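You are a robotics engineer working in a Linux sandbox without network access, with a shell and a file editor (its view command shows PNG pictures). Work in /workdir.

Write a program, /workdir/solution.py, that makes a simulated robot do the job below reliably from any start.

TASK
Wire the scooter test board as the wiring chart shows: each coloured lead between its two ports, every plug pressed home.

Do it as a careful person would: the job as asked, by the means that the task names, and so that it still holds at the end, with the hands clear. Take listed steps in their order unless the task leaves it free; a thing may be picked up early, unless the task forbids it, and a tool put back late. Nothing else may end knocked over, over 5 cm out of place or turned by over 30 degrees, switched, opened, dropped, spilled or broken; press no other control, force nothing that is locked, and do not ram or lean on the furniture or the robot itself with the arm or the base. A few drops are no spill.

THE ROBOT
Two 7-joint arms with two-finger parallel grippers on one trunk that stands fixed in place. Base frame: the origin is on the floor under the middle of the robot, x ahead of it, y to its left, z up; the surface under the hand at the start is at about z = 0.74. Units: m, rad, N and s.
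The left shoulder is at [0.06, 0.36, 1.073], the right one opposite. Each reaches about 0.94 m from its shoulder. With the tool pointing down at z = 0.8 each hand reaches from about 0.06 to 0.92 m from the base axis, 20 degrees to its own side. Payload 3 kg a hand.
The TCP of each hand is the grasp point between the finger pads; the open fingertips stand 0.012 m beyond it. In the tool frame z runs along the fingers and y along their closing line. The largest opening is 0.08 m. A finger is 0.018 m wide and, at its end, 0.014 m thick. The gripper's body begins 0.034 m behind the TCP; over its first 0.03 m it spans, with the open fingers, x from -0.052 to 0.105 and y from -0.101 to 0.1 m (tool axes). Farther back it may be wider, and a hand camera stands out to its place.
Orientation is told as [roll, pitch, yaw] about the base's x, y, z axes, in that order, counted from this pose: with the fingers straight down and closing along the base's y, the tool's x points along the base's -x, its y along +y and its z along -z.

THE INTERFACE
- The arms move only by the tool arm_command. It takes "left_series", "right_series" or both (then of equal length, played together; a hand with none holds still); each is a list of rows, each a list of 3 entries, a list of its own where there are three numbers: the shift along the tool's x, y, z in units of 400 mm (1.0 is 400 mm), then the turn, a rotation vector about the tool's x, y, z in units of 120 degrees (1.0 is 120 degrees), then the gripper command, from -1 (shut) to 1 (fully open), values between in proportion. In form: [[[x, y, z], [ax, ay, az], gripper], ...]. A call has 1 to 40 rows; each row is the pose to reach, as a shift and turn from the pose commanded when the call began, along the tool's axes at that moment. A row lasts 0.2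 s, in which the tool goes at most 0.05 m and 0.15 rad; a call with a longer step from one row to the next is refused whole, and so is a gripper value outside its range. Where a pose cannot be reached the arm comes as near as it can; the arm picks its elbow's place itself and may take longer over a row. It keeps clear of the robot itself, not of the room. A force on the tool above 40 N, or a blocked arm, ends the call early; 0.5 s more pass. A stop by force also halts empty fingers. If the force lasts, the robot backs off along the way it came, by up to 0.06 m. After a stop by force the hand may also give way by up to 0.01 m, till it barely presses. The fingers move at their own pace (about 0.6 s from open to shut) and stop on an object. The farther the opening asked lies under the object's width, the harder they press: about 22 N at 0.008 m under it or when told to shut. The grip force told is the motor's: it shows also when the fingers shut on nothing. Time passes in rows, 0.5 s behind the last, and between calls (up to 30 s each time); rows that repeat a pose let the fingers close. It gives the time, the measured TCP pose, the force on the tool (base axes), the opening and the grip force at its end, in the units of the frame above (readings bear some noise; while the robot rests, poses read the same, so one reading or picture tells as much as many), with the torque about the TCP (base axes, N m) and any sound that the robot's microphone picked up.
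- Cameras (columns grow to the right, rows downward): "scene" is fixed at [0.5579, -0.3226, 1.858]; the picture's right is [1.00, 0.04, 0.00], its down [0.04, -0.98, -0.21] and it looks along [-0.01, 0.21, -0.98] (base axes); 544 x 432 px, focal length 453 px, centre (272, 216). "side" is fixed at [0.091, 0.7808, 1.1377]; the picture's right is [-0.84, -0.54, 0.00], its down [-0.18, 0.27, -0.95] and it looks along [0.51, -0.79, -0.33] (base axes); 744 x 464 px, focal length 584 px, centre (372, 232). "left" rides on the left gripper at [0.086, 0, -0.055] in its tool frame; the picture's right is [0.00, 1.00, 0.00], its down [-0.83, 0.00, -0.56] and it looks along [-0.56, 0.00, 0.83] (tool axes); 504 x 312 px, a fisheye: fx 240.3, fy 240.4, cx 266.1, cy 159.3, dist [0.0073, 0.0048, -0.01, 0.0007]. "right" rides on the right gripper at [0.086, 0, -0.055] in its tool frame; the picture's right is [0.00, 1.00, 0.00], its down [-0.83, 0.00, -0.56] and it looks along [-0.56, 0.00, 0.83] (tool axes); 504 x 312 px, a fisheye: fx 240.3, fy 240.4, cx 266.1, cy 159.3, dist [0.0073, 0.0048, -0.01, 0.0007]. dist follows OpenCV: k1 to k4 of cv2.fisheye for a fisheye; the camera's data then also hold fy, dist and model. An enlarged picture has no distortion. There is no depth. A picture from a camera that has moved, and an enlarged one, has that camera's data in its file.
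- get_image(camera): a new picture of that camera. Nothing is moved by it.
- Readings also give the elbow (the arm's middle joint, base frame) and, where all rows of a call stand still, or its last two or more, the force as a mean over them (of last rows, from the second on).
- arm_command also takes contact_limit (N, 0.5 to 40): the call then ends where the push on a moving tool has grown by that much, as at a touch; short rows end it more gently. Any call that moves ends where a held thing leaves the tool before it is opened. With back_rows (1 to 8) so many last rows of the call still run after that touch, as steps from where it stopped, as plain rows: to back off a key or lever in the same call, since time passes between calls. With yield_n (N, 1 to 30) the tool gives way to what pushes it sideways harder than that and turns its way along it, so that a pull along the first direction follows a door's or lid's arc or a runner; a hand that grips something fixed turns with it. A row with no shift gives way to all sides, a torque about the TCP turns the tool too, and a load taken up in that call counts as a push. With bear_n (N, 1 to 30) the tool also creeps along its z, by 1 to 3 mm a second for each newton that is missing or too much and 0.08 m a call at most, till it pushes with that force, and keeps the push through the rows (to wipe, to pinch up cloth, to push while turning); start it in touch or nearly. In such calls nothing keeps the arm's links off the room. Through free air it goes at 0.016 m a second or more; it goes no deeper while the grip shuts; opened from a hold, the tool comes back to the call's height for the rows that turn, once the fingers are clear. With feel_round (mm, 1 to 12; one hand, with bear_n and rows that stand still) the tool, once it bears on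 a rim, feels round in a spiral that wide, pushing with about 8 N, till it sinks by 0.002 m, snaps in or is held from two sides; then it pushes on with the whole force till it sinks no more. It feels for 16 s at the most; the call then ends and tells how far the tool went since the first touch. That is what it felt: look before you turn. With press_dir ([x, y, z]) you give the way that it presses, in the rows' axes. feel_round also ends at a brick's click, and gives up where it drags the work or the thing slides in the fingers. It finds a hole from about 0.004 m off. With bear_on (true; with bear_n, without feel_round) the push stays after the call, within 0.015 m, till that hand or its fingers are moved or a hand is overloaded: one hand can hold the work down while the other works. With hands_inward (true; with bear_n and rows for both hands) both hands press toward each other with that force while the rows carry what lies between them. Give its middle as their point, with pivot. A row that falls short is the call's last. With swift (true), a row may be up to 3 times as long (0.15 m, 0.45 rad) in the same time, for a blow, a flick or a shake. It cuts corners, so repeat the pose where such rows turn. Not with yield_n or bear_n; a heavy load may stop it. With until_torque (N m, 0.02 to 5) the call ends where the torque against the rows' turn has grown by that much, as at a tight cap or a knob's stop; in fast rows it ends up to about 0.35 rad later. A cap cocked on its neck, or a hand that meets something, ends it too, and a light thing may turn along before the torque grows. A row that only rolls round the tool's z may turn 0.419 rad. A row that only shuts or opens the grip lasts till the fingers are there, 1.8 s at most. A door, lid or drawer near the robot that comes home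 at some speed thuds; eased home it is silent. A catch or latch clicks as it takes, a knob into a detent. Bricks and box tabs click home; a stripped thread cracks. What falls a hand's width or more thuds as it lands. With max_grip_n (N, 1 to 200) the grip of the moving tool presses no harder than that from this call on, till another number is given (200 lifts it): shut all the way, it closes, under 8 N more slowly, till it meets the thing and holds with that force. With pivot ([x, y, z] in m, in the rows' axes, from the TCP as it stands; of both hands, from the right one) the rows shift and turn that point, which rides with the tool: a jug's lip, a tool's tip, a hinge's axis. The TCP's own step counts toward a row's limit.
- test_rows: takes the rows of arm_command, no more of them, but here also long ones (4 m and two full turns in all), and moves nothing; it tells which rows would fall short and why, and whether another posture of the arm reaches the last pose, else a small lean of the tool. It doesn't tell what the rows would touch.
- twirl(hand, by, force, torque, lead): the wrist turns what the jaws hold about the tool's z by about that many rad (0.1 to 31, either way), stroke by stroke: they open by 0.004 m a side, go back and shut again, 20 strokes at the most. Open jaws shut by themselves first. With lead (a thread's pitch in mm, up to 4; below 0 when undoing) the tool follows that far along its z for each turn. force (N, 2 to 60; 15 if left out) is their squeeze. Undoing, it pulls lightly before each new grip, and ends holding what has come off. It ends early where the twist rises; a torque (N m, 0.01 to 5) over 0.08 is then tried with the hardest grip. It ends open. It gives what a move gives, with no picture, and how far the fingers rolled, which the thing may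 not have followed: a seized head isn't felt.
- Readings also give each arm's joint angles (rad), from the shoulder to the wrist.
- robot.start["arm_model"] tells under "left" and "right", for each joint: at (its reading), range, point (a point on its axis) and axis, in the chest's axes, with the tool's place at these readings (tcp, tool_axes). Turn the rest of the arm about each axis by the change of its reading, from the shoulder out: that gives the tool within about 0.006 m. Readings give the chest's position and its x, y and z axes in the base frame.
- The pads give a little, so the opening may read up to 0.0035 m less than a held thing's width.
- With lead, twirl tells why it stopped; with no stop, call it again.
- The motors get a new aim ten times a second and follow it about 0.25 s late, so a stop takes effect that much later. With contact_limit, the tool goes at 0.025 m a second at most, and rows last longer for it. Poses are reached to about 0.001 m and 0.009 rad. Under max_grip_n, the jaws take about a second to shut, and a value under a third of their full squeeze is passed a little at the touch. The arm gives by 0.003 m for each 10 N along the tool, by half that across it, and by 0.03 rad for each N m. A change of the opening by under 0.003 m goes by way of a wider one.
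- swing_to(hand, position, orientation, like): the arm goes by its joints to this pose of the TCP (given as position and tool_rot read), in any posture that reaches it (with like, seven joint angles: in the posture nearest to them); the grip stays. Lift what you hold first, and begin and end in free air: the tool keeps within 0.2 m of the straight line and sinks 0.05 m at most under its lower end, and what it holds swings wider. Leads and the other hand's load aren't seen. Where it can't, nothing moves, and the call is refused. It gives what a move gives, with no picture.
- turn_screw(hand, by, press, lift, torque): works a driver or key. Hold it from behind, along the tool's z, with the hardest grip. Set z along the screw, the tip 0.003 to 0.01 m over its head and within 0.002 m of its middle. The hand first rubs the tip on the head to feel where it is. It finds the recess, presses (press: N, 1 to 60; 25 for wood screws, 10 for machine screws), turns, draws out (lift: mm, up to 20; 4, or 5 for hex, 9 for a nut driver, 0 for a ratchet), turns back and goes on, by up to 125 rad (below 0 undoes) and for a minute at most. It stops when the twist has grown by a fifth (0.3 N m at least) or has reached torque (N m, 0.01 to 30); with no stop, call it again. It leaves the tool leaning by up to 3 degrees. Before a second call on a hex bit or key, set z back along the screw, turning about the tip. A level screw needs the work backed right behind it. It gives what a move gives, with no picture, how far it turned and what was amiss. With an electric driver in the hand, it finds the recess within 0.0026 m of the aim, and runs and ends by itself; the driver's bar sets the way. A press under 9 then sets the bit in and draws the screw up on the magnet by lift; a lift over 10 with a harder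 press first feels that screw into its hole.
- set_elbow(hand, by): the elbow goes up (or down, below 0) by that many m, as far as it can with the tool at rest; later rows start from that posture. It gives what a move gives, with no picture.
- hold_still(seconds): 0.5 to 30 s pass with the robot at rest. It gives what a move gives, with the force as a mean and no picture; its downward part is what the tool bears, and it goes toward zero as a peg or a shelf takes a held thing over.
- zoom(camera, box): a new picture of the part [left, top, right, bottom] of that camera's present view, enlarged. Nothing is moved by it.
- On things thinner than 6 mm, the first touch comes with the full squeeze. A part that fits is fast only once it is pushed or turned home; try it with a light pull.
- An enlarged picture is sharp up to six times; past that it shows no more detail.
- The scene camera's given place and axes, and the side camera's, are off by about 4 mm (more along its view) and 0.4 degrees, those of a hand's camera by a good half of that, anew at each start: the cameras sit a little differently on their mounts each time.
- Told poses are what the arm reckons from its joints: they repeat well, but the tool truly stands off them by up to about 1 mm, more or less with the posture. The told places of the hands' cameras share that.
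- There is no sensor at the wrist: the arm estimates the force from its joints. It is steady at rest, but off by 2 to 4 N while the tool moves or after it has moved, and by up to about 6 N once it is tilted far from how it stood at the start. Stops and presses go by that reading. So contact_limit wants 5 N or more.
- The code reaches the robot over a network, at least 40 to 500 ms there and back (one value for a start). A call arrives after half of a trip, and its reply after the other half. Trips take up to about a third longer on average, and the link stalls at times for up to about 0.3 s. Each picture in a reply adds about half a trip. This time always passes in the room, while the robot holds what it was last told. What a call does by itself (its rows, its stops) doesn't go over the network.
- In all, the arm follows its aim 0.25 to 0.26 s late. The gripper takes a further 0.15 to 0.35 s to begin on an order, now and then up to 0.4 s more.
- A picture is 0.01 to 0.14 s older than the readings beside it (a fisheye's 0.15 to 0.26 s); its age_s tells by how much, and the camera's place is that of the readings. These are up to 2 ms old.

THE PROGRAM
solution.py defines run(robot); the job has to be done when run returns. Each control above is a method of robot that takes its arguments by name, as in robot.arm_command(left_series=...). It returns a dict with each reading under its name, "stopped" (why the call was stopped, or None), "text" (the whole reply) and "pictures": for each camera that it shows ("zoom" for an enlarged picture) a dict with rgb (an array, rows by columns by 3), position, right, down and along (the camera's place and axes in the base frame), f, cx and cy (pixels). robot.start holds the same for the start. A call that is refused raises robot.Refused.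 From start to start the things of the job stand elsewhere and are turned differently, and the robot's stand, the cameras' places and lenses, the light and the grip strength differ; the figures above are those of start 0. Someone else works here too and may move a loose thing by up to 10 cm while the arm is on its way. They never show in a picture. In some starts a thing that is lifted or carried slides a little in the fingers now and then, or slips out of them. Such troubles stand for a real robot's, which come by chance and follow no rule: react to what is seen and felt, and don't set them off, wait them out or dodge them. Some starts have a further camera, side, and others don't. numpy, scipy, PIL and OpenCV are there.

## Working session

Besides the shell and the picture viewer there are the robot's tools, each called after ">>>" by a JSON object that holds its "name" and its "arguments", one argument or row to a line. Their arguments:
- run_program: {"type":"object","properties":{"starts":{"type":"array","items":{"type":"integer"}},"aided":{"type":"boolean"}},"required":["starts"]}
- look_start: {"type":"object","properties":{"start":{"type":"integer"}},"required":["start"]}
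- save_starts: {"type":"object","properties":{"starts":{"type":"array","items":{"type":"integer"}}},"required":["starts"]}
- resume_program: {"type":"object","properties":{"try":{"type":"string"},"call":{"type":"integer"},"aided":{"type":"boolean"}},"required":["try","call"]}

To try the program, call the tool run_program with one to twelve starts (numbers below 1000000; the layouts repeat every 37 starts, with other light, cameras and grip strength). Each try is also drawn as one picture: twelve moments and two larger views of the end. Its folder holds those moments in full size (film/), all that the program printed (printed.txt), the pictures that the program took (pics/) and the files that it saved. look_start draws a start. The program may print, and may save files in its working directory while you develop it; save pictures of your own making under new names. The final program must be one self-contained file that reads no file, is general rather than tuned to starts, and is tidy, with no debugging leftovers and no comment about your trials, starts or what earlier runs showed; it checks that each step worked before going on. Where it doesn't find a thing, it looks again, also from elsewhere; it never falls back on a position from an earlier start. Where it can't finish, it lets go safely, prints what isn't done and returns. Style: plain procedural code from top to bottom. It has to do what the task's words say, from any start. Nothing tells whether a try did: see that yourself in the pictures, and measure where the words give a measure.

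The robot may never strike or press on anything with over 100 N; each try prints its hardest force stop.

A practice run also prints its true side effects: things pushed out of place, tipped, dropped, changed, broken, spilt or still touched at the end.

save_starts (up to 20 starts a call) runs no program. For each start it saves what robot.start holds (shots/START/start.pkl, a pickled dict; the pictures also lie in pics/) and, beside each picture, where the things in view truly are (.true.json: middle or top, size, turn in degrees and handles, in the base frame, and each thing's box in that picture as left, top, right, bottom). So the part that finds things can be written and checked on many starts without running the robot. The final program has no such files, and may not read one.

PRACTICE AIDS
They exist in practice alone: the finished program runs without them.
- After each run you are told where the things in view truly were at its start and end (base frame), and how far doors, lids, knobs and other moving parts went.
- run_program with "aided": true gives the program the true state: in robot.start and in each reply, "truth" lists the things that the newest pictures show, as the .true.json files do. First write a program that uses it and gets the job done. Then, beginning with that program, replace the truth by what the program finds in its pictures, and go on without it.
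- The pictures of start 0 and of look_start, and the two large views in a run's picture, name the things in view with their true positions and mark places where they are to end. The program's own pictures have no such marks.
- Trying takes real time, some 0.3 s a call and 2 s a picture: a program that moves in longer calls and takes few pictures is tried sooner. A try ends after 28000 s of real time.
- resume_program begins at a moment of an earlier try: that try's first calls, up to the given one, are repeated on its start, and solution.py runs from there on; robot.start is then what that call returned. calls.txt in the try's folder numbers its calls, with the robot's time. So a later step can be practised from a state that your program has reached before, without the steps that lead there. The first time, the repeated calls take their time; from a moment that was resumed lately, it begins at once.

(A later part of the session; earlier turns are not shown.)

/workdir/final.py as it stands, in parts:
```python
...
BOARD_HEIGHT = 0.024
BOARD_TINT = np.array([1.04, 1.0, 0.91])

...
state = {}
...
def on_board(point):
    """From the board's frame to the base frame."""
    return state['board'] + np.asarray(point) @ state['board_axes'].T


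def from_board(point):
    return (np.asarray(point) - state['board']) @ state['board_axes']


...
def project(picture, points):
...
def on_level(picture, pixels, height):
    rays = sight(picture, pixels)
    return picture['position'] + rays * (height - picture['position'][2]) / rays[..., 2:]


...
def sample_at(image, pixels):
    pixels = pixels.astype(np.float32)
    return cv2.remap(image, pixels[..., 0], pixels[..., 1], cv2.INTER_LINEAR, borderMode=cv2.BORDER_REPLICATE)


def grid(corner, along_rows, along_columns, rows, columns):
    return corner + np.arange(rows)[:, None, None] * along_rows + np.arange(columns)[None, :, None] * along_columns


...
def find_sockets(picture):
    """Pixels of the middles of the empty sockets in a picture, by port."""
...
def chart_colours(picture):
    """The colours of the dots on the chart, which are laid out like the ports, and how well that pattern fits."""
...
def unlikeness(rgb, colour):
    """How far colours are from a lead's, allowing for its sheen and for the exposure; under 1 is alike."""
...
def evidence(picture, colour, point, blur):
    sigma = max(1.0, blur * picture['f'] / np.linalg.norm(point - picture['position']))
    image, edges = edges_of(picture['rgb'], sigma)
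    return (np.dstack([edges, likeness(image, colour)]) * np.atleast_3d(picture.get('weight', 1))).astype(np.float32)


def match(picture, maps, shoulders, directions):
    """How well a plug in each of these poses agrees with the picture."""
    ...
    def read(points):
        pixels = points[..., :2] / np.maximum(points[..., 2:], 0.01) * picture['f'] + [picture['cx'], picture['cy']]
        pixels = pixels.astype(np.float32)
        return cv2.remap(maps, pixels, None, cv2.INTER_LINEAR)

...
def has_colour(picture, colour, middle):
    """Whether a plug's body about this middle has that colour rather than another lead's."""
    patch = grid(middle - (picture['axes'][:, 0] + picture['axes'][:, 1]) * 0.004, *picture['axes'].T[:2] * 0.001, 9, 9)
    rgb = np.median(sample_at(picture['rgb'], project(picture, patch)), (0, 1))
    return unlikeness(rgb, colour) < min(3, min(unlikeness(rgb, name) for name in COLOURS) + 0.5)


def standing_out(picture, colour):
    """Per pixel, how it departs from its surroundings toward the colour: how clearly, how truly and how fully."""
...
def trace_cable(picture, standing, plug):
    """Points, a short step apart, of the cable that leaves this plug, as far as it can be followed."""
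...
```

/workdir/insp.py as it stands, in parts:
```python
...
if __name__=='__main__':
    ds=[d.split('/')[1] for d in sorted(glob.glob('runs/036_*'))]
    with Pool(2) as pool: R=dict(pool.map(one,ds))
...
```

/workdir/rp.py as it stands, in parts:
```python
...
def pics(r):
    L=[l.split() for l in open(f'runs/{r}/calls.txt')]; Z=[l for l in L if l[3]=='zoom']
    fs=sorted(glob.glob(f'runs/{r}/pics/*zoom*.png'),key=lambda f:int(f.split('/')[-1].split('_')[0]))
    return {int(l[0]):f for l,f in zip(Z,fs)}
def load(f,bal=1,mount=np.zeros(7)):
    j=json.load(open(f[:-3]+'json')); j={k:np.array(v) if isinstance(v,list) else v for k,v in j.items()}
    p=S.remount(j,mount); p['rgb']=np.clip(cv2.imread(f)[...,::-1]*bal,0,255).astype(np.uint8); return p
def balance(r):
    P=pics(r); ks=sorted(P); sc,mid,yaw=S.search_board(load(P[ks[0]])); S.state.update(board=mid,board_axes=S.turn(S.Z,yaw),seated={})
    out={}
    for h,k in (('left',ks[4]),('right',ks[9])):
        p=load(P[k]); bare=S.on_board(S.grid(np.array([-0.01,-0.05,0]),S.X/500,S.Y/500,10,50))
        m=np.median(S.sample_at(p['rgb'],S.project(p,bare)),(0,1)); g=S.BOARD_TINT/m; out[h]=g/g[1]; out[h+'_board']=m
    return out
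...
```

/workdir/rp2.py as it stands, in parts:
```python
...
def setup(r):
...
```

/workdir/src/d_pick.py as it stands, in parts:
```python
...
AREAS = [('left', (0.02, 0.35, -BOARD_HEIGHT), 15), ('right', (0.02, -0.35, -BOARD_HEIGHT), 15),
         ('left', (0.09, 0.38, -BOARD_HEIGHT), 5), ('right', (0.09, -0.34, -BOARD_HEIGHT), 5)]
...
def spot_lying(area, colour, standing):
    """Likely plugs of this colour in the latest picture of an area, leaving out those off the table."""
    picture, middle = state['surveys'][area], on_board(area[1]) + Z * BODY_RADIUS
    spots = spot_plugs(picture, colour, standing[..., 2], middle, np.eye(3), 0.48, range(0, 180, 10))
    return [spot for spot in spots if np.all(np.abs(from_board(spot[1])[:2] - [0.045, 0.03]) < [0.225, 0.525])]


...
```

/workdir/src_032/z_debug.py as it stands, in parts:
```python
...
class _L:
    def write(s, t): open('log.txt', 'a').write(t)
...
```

View /workdir/v/a.png

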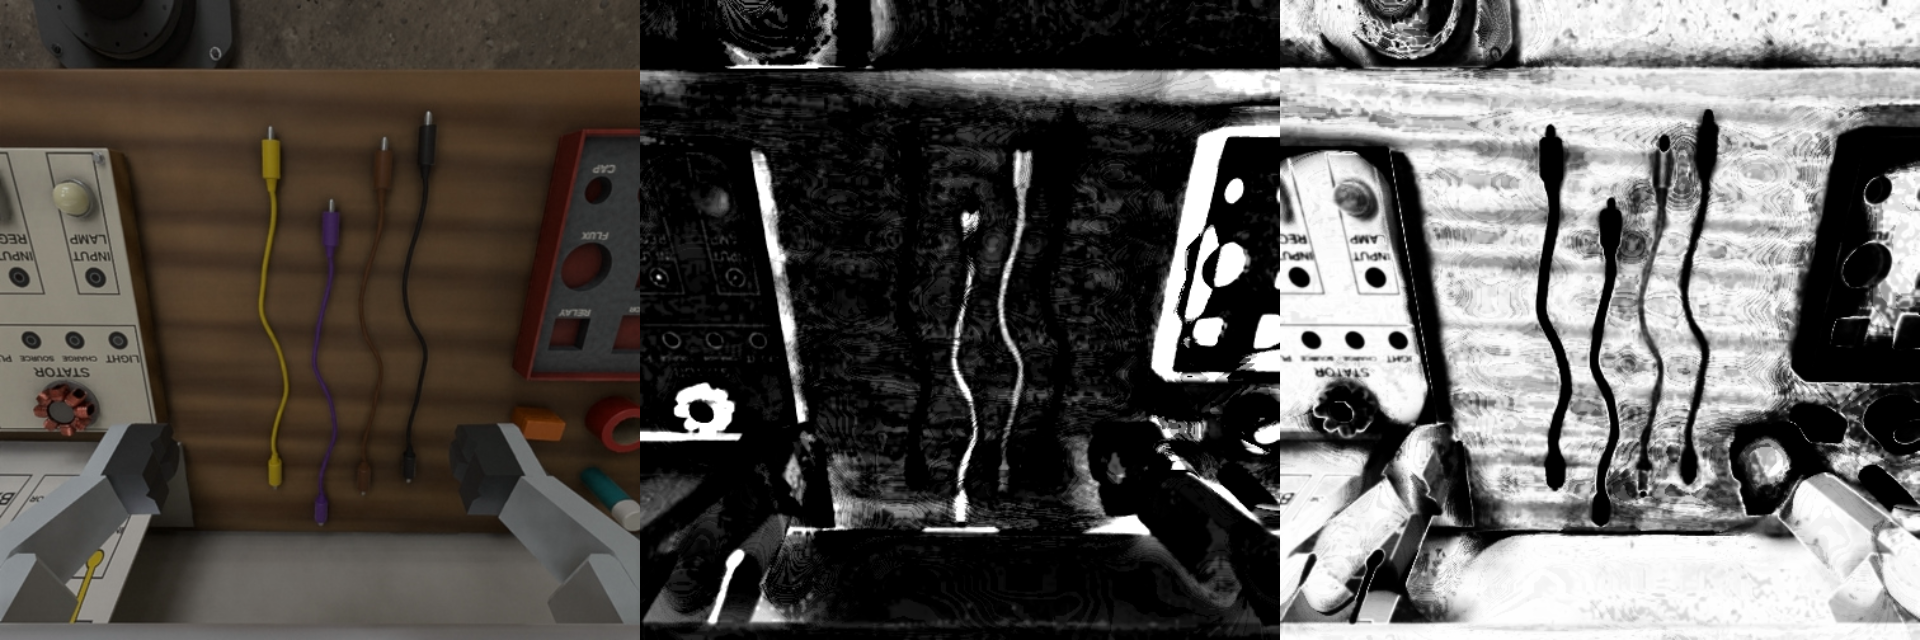

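```bash
cd /workdir; sed -n '/^def calibrate/,/^def read_chart/p' src/b_board.py | head -70; sed -n '/^def tint/,/^def likeness/p' src/c_plug.py src/b_board.py src/a_base.py | head -24; cat rp.py | head -30
```

```text
def calibrate():
    """Fit the board's pose and the mounting of both hand cameras to views of the sockets."""
    views, heights = [], []
    rest(*HANDS)
    for hand in HANDS:
        for twist, pitch, distance, y in ((0, 22, 0.28, 0.03), (-70, 5, 0.24, 0.03), (0, 5, 0.16, 0.08),
                                          (65, 17, 0.24, 0.03), (0, 0, 0.125, 0.02)):
            aim = on_board([0, SIDE[hand] * y, 0])
            go(hand, *viewpoint(hand, aim, tool(hand, 0, twist) @ turn(Y, pitch), distance))
            picture = look_at(hand, aim, 1.25 * distance)
            if not views:
                score, middle, yaw = search_board(picture)
                if score > 0.7:
                    state['board'], state['board_axes'] = middle, turn(Z, yaw)
            views.append((picture, find_sockets(picture)))
        bare = on_board(grid(np.array([-0.01, -0.05, 0]), X / 500, Y / 500, 10, 50))
        gains = BOARD_TINT / np.median(sample_at(picture['rgb'], project(picture, bare)), (0, 1))
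        state['balance'][hand] = gains / gains[1]
        heights.append(feel_board(hand))
        rest(hand)
    if any(sum(len(found) >= 4 for p, found in views if p['hand'] == hand) < 3 for hand in HANDS):
        raise RuntimeError('too few sockets are to be seen')

    def misfit(v):
        """The sockets of one view share the arm's error, so their common miss counts only once."""
        ports = v[:3] + PORTS @ turn(Z, v[3]).T
        parts = [v[4:] / 0.003, (v[2] - np.array(heights)) / 0.00005]
        for picture, found in views:
            if found:
                camera = remount(picture, v[4 + 7 * HANDS.index(picture['hand']):])
                misses = (on_level(camera, list(found.values()), v[2]) - ports[list(found)])[:, :2]
                parts += [misses.mean(0) / 0.0007, (misses - misses.mean(0)).ravel() / 0.0004]
        return np.concatenate(parts)

    DATA['cal'] = ([(p['index'], f) for p, f in views], heights)  #D
    yaw = np.degrees(Rotation.from_matrix(state['board_axes']).as_rotvec()[2])
    fit = least_squares(misfit, np.r_[state['board'], yaw, np.zeros(14)], x_scale='jac', loss='soft_l1', f_scale=2).x
    state['board'], state['board_axes'] = fit[:3], turn(Z, fit[3])
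    state['mount'] = {'left': fit[4:11], 'right': fit[11:]}
    log('calibrated', fit[:4], fit[4:11], fit[11:], [len(f) for _, f in views], np.abs(misfit(fit)[16:]).mean() * 0.4)  #D


def chart_colours(picture):
    """The colours of the dots on the chart, which are laid out like the ports, and how well that pattern fits."""
    step, slope = 0.001, state['board_axes'] @ unit(np.array([0.084, 0, 0.295]))
    corner = on_board([0.138, 0.26, -BOARD_HEIGHT]) + slope * 0.24
    sheet = grid(corner, -slope * step, -state['board_axes'][:, 1] * step, 210, 440)
    view = sample_at(picture['rgb'], project(picture, sheet))
    view = view.astype(np.float32) / cv2.medianBlur(cv2.dilate(view, np.ones((9, 9))), 51).clip(1)
    ink = np.minimum(cv2.distanceTransform((view.min(2) < 0.6).astype(np.uint8), cv2.DIST_L2, 5), 6) / 6
    best = (-1, None)
    for scale, angle in itertools.product(np.arange(0.9, 1.11, 0.015), np.arange(-3, 3.1, 0.75)):
        dots = np.round((PORTS * [-0.93, -0.74, 0] * scale / step) @ turn(Z, angle).T)[:, :2].astype(int)
        dots -= dots.min(0)
        rows, columns = ink.shape - dots.max(0)
        score = sum(ink[r:r + rows, c:c + columns] for r, c in dots) / len(dots)
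        if score.max() > best[0]:
            best = (score.max(), dots + np.unravel_index(score.argmax(), score.shape))
    return cv2.blur(view, (5, 5))[tuple(best[1].T)] * 200, best[0]


def read_chart():
def tint(rgb):
    """Red over green, green over blue and brightness, as logarithms."""
    logs = np.log(np.asarray(rgb, np.float32) + 4)
    return np.stack([logs[..., 0] - logs[..., 1], logs[..., 1] - logs[..., 2], logs.max(-1)], -1)


def unlikeness(rgb, colour):
    """How far colours are from a lead's, allowing for its sheen and for the exposure; under 1 is alike."""
    seen, own = tint(rgb), tint(COLOURS[colour])
    strength = np.linalg.norm(own[:2]) + 1e-3
    share = np.clip(seen[..., :2] @ own[:2] / strength ** 2, 0.6, 1.25)
    hue = np.linalg.norm(seen[..., :2] - share[..., None] * own[:2], axis=-1) / (0.07 + 0.12 * strength)
    return np.hypot(hue, (seen[..., 2] - own[2]) / 0.6)


def edges_of(rgb, sigma):
    """The blurred picture, and per pixel three numbers for how strong its edges are in each direction."""
    image = cv2.GaussianBlur(np.sqrt(rgb.astype(np.float32)), (0, 0), sigma)
    across, down = (cv2.Sobel(image, -1, *order, scale=sigma / 8) for order in ((1, 0), (0, 1)))
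    edges = np.dstack([cv2.transform(a * b, np.ones((1, 3)))
                       for a, b in ((across, across), (across, down), (down, down))])
    nearby = cv2.blur(edges[..., 0] + edges[..., 2], (int(7 * sigma) | 1,) * 2)
    return image ** 2, edges / (nearby[..., None] + EDGE_FLOOR ** 2)

import glob,json,cv2,numpy as np
import final as S
def pics(r):
    L=[l.split() for l in open(f'runs/{r}/calls.txt')]; Z=[l for l in L if l[3]=='zoom']
    fs=sorted(glob.glob(f'runs/{r}/pics/*zoom*.png'),key=lambda f:int(f.split('/')[-1].split('_')[0]))
    return {int(l[0]):f for l,f in zip(Z,fs)}
def load(f,bal=1,mount=np.zeros(7)):
    j=json.load(open(f[:-3]+'json')); j={k:np.array(v) if isinstance(v,list) else v for k,v in j.items()}
    p=S.remount(j,mount); p['rgb']=np.clip(cv2.imread(f)[...,::-1]*bal,0,255).astype(np.uint8); return p
def balance(r):
    P=pics(r); ks=sorted(P); sc,mid,yaw=S.search_board(load(P[ks[0]])); S.state.update(board=mid,board_axes=S.turn(S.Z,yaw),seated={})
    out={}
    for h,k in (('left',ks[4]),('right',ks[9])):
        p=load(P[k]); bare=S.on_board(S.grid(np.array([-0.01,-0.05,0]),S.X/500,S.Y/500,10,50))
        m=np.median(S.sample_at(p['rgb'],S.project(p,bare)),(0,1)); g=S.BOARD_TINT/m; out[h]=g/g[1]; out[h+'_board']=m
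    return out
if __name__=='__main__':
    np.set_printoptions(precision=2,suppress=True,linewidth=200)
    r='028_start3727'; P=pics(r); B=balance(r); print(B, list(S.COLOURS))
    for e,c in ((372,375),(399,402),(413,416),(440,443),(469,471)):
        pe,pc=load(P[e],B['left']),load(P[c],B['left'])
        pt=S.on_level(pe,[pe['rgb'].shape[1]/2,pe['rgb'].shape[0]/2],0.7465)
        plug,s=S.fit_plug('black',[pe],(pt-S.X*0.013,-S.X),S.Y,(0.004,0.003,0.0002),(10,4))
        plug2,s2=S.fit_plug('black',[pe,pc],plug,np.cross(S.Z,plug[1]),(0.003,0.003,0.001),(3,6),0.006)
        print(c,'scores %.2f %.2f'%(s,s2))
        for p in (pe,pc):
            middle=plug2[0]-plug2[1]*0.013
            patch=S.grid(middle-(p['axes'][:,0]+p['axes'][:,1])*0.004,*p['axes'].T[:2]*0.001,9,9)
            rgb=np.median(S.sample_at(p['rgb'],S.project(p,patch)),(0,1))
            print('   ',rgb,np.array([S.unlikeness(rgb,n) for n in S.COLOURS]),S.has_colour(p,'black',middle))
```

```bash
cd /workdir; cat > br.py <<'E'
from rp2 import *
import io,contextlib,pickle,sys
from multiprocessing import Pool
def one(r):
  try:
    P=pics(r); ks=sorted(P); B=balance(r)
    # the first left survey: the first picture after the chart that looks at the left area
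    sv=None
    for k in ks[10:16]:
        p=load(P[k],B['left'])
        c=S.from_board(S.on_level(p,[p['rgb'].shape[1]/2,p['rgb'].shape[0]/2],0.74))
        if abs(c[1]-0.35)<0.08 and abs(c[0])<0.12: sv=p; break
    area=S.AREAS[0]; out=[]
    g0=float(np.clip(GOAL/B['left_board'][1],1,1.6))
    for g in (1,1.15,1.3,1.5):
        p=load(P[k],B['left']*g); S.state['surveys']={area:p}; st=S.standing_out(p,'brown')
        best=0
        for _,pt,ax in S.spot_lying(area,'brown',st)[:4]:
            if not 0.25<S.from_board(pt)[1]<0.5: continue
            best=max([best]+[S.trace_cable(p,st,(pt+w*0.013,w))[1] for w in (ax,-ax)])
        out.append(best)
    table=np.median(S.sample_at(sv['rgb'],S.project(sv,S.on_board(S.grid(np.array([-0.1,0.25,-0.024]),S.X/100,S.Y/100,20,20)))),(0,1))
    return r,B['left_board'][1],B['right_board'][1],table,out
  except Exception as e: return r,None,repr(e)
GOAL=170
if __name__=='__main__':
    ds=[d.split('/')[1] for d in sorted(glob.glob('runs/036_*')+glob.glob('runs/03[12]_*')+glob.glob('runs/02[78]_*'))]
    with Pool(2) as pool: R=pool.map(one,ds)
    pickle.dump(R,open('br.pkl','wb'))
    for x in sorted([x for x in R if x[1]],key=lambda x:x[1]): print(x[0][9:].rjust(6),'%3d %3d'%x[1:3],x[3].astype(int),' '.join('%4.1f'%v for v in x[4]))
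    print([x for x in R if not x[1]][:3])
E
time python3 br.py
```

```text
  7423 126 162 [75 57 40]  3.4  8.0 11.4 13.5
  7423 126 163 [75 57 40]  3.7  8.5 11.7 13.7
  7429 130 145 [81 62 45]  9.8 13.5 16.1 16.9
   220 135 135 [94 72 52] 11.9 15.8 18.1 17.8
 11101 138 149 [120  92  67] 20.1 20.8 18.9 15.1
  7436 141 127 [82 62 45]  7.1 11.2 13.6 14.5
 11107 141 133 [80 62 44]  5.3  7.4  9.4  9.7
  7410 146 133 [106  82  59] 22.3 25.1 25.0 22.5
  3705 149 130 [96 74 54] 16.4 21.5 22.5 21.2
  7425 150 143 [92 70 49] 12.4 17.7 19.3 17.5
  7408 152 153 [95 72 52] 10.6 13.6 14.8 13.3
  7413 152 146 [99 76 56] 21.8 24.5 24.9 23.3
  3707 153 141 [84 64 46]  7.3  9.3 10.9 11.5
 11126 153 147 [87 66 48]  8.2 11.9 14.3 13.7
  3700 154 150 [106  81  57] 17.9 19.9 18.8 14.5
  7427 156 139 [102  78  56] 20.8 23.9 24.0 21.2
  3719 158 147 [102  78  56]  9.8 12.1 13.1 12.6
  7404 158 133 [103  79  59] 19.5 23.2 24.1 22.7
  7411 158 185 [132 100  74] 23.2 20.9 17.5 11.8
   206 159 165 [111  86  65] 20.1 22.8 24.4 24.8
  7417 159 144 [94 73 54] 18.7 22.6 23.1 20.8
  7418 161 146 [109  83  62] 22.0 24.5 25.1 24.0
   211 163 130 [97 74 54] 14.9 19.1 20.5 19.0
   216 163 144 [106  82  61] 18.8 19.8 19.2 16.0
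   218 164 157 [104  80  58] 16.1 19.6 20.2 18.4
   201 165 150 [111  85  62] 21.3 23.1 22.2 18.7
  7412 165 161 [105  81  58] 22.5 25.4 25.4 22.8
  7412 165 161 [105  80  58] 21.5 25.1 25.2 22.6
  7415 166 187 [104  79  57] 17.0 19.6 19.8 17.4
 11103 166 167 [108  82  60] 15.3 16.8 15.6 11.8
  7416 166 147 [115  88  64] 20.4 21.4 19.4 15.3
   203 167 157 [135 103  77] 25.1 26.0 24.7 22.4
  7451 170 160 [115  87  64] 18.2 19.9 20.2 17.3
 11128 175 159 [129  98  71] 23.1 23.5 21.8 18.4
  3727 176 152 [110  84  60] 21.6 23.3 22.3 18.5
  7409 177 152 [113  86  63] 23.0 24.9 22.4 17.2
  7421 178 175 [153 118  88] 24.9 23.4 20.9 17.5
  3709 179 172 [129 100  75] 26.9 26.6 24.7  9.7
   214 180 170 [117  90  66] 22.7 23.3 21.0 16.8
   219 180 169 [111  85  62] 18.7 21.5 21.7 17.3
 11100 181 181 [113  87  64] 22.2 23.9 22.9 19.5
 11131 181 152 [110  84  60] 14.1 16.7 16.1 12.2
  7402 182 157 [111  87  64] 21.2 21.8 20.3 16.3
 11130 182 167 [125  96  69] 22.5 24.1 23.3 20.5
   207 185 148 [107  84  62] 19.5 22.3 21.4 19.1
  7406 185 181 [123  95  71] 23.0 23.7 22.0 10.3
   213 185 183 [120  94  70] 22.4 24.0 23.4 21.0
 11122 186 170 [128  98  71] 22.0 23.1 22.4 19.0
   221 187 169 [128  98  71] 22.6 23.0 18.9 13.5
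  3703 188 199 [133 103  74] 23.4 24.3 23.0 20.2
  7424 189 183 [113  87  62] 19.7 22.1 21.2 18.3
   215 192 171 [122  93  67] 15.9 16.9 15.2 11.8
  3712 193 167 [111  86  61] 20.7 22.6 20.7 16.3
 11119 193 168 [105  81  57]  9.1 11.0 11.0  9.4
  7420 194 167 [109  84  61] 15.6 17.4 16.0 11.6
   217 198 172 [129  98  71] 23.9 23.4 20.6 16.6
   210 201 181 [126  96  69] 21.3 20.6 17.3 12.8
  3701 201 159 [119  91  67] 20.6 20.3 18.3 14.0
  7414 202 181 [120  91  66] 15.2 17.9 17.3 15.0
  7405 241 197 [180 140 104] 20.0 15.8 12.7  0.0
[]
real	1m44.154s
user	3m16.907s
sys	0m0.967s
```

```bash
cd /workdir; python3 - <<'E'
p='src/b_board.py'; s=open(p).read()
s=s.replace("""        gains = BOARD_TINT / np.median(sample_at(picture['rgb'], project(picture, bare)), (0, 1))
        state['balance'][hand] = gains / gains[1]
""","""        seen = np.median(sample_at(picture['rgb'], project(picture, bare)), (0, 1))
        state['balance'][hand] *= BOARD_TINT * max(seen[1], BOARD_BRIGHTNESS) / seen
""")
s=s.replace('"""Fit the board\'s pose and the mounting of both hand cameras to views of the sockets."""','"""Fit the board\'s pose and the hand cameras\' mounting to the sockets, and their colours to the bare board."""')
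open(p,'w').write(s)
p='src/a_base.py'; s=open(p).read()
s=s.replace("BOARD_TINT = np.array([1.04, 1.0, 0.91])","BOARD_TINT, BOARD_BRIGHTNESS = np.array([1.04, 1.0, 0.91]), 170")
open(p,'w').write(s)
E
./final.sh; diff sol_032.py final.py; sed -n '/^def read_chart/,$p' src/b_board.py | head -40; sed -n '/^def without_fingers/,/^$/p' final.py
cat > gn.py <<'E'
import pickle,cv2,numpy as np,final as S,collections
from multiprocessing import Pool
def one(a):
    r,G=a; D=pickle.load(open(f'runs/{r}/data.pkl','rb')); S.state.update(D['state']); out=collections.defaultdict(list)
    def pic(i,w,g):
        p=dict(D['pics'][i]); p['rgb']=np.clip(cv2.imdecode(p['jpg'],1)*g[p['hand']],0,255).astype(np.uint8)
        if w is not None: p['weight']=cv2.resize(np.float32(w),p['rgb'].shape[1::-1])
        return p
    one_={h:1. for h in S.HANDS}
    for f in D['fits']:
        if f['score']<0.3 or (f['tag'] in('spot','hang') and f['score']<0.75): continue
        mid=f['plug'][0]-f['plug'][1]*0.013; row=[]
        for g in (one_,G):
            ps=[pic(i,w,g) for i,w in zip(f['pics'],f['weights'])]
            row.append(np.mean([float(S.match(p,S.evidence(p,f['colour'],mid,0.00025),f['plug'][0][None],f['plug'][1][None])[0]) for p in ps]))
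            row.append(S.has_colour(ps[-1],f['colour'],mid))
        out[f['tag']].append(row)
    so=[]
    for p in D['pics']:
        if p['tag']=='socket':
            S.state['seated']=p['seated']; so.append([len(S.find_sockets(pic(p['index'],None,g))) for g in (one_,G)])
    return r,{k:np.array(v,float) for k,v in out.items()},np.sum(so,0)
if __name__=='__main__':
    with Pool(2) as pool:
        for r,o,so in pool.map(one,[('036_start7423',dict(left=1.35,right=1.05)),('036_start11107',dict(left=1.21,right=1.28))]):
            print(r,'sockets',so)
            for k,v in o.items(): print('  ',k,len(v),'mean %.2f -> %.2f  min %.2f -> %.2f  worst change %.2f colour %d -> %d'%(v[:,0].mean(),v[:,2].mean(),v[:,0].min(),v[:,2].min(),(v[:,2]-v[:,0]).min(),v[:,1].sum(),v[:,3].sum()))
E
time python3 gn.py
```

```text
unused ['run']
undefined set()
1473 lines; >120: 0 max 120 
keys ['balance', 'board', 'board_axes', 'catches', 'colour', 'doubtful', 'drags', 'hang', 'hold', 'in_hand', 'lens', 'mishaps', 'misses', 'mount', 'opening', 'reply', 'robot', 'seated', 'surveys', 'tried', 'wiring']
30c30
< BOARD_TINT = np.array([1.04, 1.0, 0.91])
---
> BOARD_TINT, BOARD_BRIGHTNESS = np.array([1.04, 1.0, 0.91]), 170
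390c390
<     """Fit the board's pose and the mounting of both hand cameras to views of the sockets."""
---
>     """Fit the board's pose and the hand cameras' mounting to the sockets, and their colours to the bare board."""
405,406c405,406
<         gains = BOARD_TINT / np.median(sample_at(picture['rgb'], project(picture, bare)), (0, 1))
<         state['balance'][hand] = gains / gains[1]
---
>         seen = np.median(sample_at(picture['rgb'], project(picture, bare)), (0, 1))
>         state['balance'][hand] *= BOARD_TINT * max(seen[1], BOARD_BRIGHTNESS) / seen
951c951
<     """Raise the lead until it hangs free; where there is room the hand tips, so that a pinched cable gets no kink."""
---
>     """Raise the lead until it hangs free. The hand tips as far as its wrist allows, lest a pinched cable kink."""
955,958c955,958
<     trails_to_robot = axes[0, 0] * state['hang'][hand][1] > 45
<     tipped = turn(Y, -50) @ axes if state['hold'][hand] == 'cable' and trails_to_robot else axes
<     move({hand: [(position + Z * 0.06, axes), (on_board([np.clip(x, -0.06, 0.08), y, 0.17]), tipped),
<                  (on_board([0.01, y, 0.35]), tipped)]}, 0.7)
---
>     tips = state['hold'][hand] == 'cable' and axes[0, 0] * state['hang'][hand][1] > 45
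>     move({hand: [(position + Z * 0.06, axes),
>                  (on_board([np.clip(x, -0.06, 0.08), y, 0.17]), turn(Y, -18 * tips) @ axes),
>                  (on_board([0.01, y, 0.35 + 0.04 * tips]), turn(Y, -42 * tips) @ axes)]}, 0.7)
def read_chart():
    """The two ports of each colour."""
    names = np.repeat(list(COLOURS), 2)
    for hand, x, y in (('right', 0.03, 0), ('left', 0.02, 0.03), ('right', 0, -0.03), ('left', -0.02, 0.05)):
        go(hand, on_board([x, y, 0.235]), state['board_axes'] @ turn(Y, -31) @ TOOL_DOWN)
        state['tag'] = 'chart'  #D
        dots, score = chart_colours(look_at(hand, on_board([0.18, 0.03, 0.1]), 0.45))
        rest(hand)
        misfit = np.column_stack([unlikeness(dots, name) for name in names])
        ports, picks = linear_sum_assignment(misfit)
        log('chart', score, misfit[ports, picks].max(), (names[misfit.argmin(1)] == names[picks]).sum())  #D
        if score > 0.6 and (names[misfit.argmin(1)] == names[picks]).sum() >= len(PORTS) - 2:
            return {colour: ports[names[picks] == colour].tolist() for colour in COLOURS}
    raise RuntimeError('the chart cannot be read')
def without_fingers(picture, hand):
    """The picture with the part blanked that the hand's fingers and palm cover."""
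    position, axes = pose(hand)
    inner = width(hand) / 2 - 0.001
    clear = np.ones(picture['rgb'].shape[:2], np.float32)
    for sides, end in (((inner, inner + 0.02), 0.0135), ((-inner, -inner - 0.02), 0.0135), ((inner, 0.1), -0.008),
                       ((-inner, -0.1), -0.008), ((-0.1, 0.1), -0.026)):
        corners = np.array(list(itertools.product((-0.0105, 0.0105), sides, (-0.05, end))))
        cv2.fillConvexPoly(clear, cv2.convexHull(project(picture, position + corners @ axes.T).astype(np.int32)), 0)
    return dict(picture, weight=clear)

036_start7423 sockets [18 18]
   spot 40 mean 1.13 -> 1.14  min 0.85 -> 0.85  worst change -0.05 colour 40 -> 40
   table 9 mean 1.15 -> 1.16  min 0.97 -> 1.00  worst change -0.00 colour 9 -> 9
   cross 18 mean 0.84 -> 0.84  min 0.69 -> 0.69  worst change -0.01 colour 17 -> 17
   hang 13 mean 1.26 -> 1.25  min 0.96 -> 0.97  worst change -0.03 colour 13 -> 13
   hang2 12 mean 1.33 -> 1.33  min 0.93 -> 0.94  worst change -0.03 colour 12 -> 12
   along 18 mean 0.76 -> 0.78  min 0.57 -> 0.58  worst change -0.00 colour 6 -> 4
   seated 18 mean 0.89 -> 0.91  min 0.63 -> 0.66  worst change -0.01 colour 17 -> 17
036_start11107 sockets [18 18]
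   spot 57 mean 1.05 -> 1.09  min 0.76 -> 0.75  worst change -0.03 colour 57 -> 57
   table 8 mean 1.00 -> 1.01  min 0.85 -> 0.86  worst change -0.02 colour 8 -> 8
   cross 19 mean 0.72 -> 0.73  min 0.48 -> 0.51  worst change -0.01 colour 17 -> 17
   hang 11 mean 1.30 -> 1.31  min 1.21 -> 1.23  worst change -0.14 colour 11 -> 11
   hang2 11 mean 1.39 -> 1.39  min 1.23 -> 1.25  worst change -0.14 colour 11 -> 11
   along 18 mean 0.66 -> 0.69  min 0.56 -> 0.58  worst change 0.01 colour 5 -> 3
   seated 18 mean 0.87 -> 0.90  min 0.54 -> 0.55  worst change 0.00 colour 17 -> 17
real	0m17.570s
user	0m29.609s
sys	0m4.776s
```

```bash
cd /workdir; cat > ch.py <<'E'
from rp2 import *
import io,contextlib
from multiprocessing import Pool
from scipy.optimize import linear_sum_assignment
W={'yellow':[0,10],'white':[1,11],'brown':[2,4],'blue':[3,5],'orange':[7,8],'black':[6,17],'red':[12,13],'purple':[14,16],'green':[9,15]}
def one(r):
    with contextlib.redirect_stdout(io.StringIO()): P,q=setup(r)
    k=sorted(P)[10]; b=S.state['balance']['right']; out=[]
    for bal in (b/b[1],b):
        p=load(P[k],bal,S.state['mount']['right']); dots,score=S.chart_colours(p)
        names=np.repeat(list(S.COLOURS),2); m=np.column_stack([S.unlikeness(dots,n) for n in names]); po,pi=linear_sum_assignment(m)
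        out+= [score,m[po,pi].max(),(names[m.argmin(1)]==names[pi]).sum(),{c:po[names[pi]==c].tolist() for c in S.COLOURS}==W,(p['rgb'].max(2)>=255).mean()]
    return r,S.state['balance']['left'][1],b[1],out
if __name__=='__main__':
    ds=[d.split('/')[1] for d in sorted(glob.glob('runs/036_*')+glob.glob('runs/03[12]_*')+glob.glob('runs/02[78]_*'))]
    with Pool(2) as pool: R=pool.map(one,ds)
    A=np.array([x[3] for x in R],float)
    print(len(R),'min',A.min(0),'\nmax',A.max(0))
    for x in sorted(R,key=lambda x:-x[3][9])[:4]+sorted(R,key=lambda x:-x[2])[:4]: print(x[0],'%.2f %.2f'%x[1:3],np.array(x[3],float))
E
time python3 ch.py
```

```text
60 min [ 0.7274  0.5201 18.      1.      0.      0.7274  0.6107 18.      1.      0.    ] 
max [ 0.8588  1.7478 18.      1.      0.1233  0.8588  1.8727 18.      1.      0.1676]
028_start220 1.26 1.26 [ 0.8049  0.5855 18.      1.      0.0964  0.8049  0.7237 18.      1.      0.1676]
028_start3705 1.14 1.31 [ 0.846   0.7453 18.      1.      0.0893  0.846   0.8556 18.      1.      0.1335]
031_start7404 1.08 1.28 [ 0.779   0.6207 18.      1.      0.1233  0.779   0.6107 18.      1.      0.1275]
031_start7417 1.07 1.18 [ 0.7607  0.5951 18.      1.      0.      0.7607  0.6985 18.      1.      0.1166]
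031_start7436 1.21 1.34 [ 0.8235  0.8092 18.      1.      0.      0.8235  0.6357 18.      1.      0.0998]
027_start211 1.04 1.31 [ 0.8144  1.1937 18.      1.      0.      0.8144  1.2999 18.      1.      0.1027]
028_start3705 1.14 1.31 [ 0.846   0.7453 18.      1.      0.0893  0.846   0.8556 18.      1.      0.1335]
031_start7404 1.08 1.28 [ 0.779   0.6207 18.      1.      0.1233  0.779   0.6107 18.      1.      0.1275]
real	0m22.958s
user	0m39.122s
sys	0m3.269s
```

```bash
cd /workdir; ./final.sh && cp final.py solution.py && cp final.py sol_037.py && cp -r src src_037; grep -n -E "#D|log\(|DATA|pickle|open\(" solution.py
```

```text
unused ['run']
undefined set()
1473 lines; >120: 0 max 120 
keys ['balance', 'board', 'board_axes', 'catches', 'colour', 'doubtful', 'drags', 'hang', 'hold', 'in_hand', 'lens', 'mishaps', 'misses', 'mount', 'opening', 'reply', 'robot', 'seated', 'surveys', 'tried', 'wiring']
328:    grey = cv2.GaussianBlur(np.log(view.mean(2, dtype=np.float32) + 8), (0, 0), 1.5)
466:    logs = np.log(np.asarray(rgb, np.float32) + 4)
758:    grey = cv2.GaussianBlur(np.log(picture['rgb'].mean(2, dtype=np.float32) + 4), (0, 0), 0.9)
```

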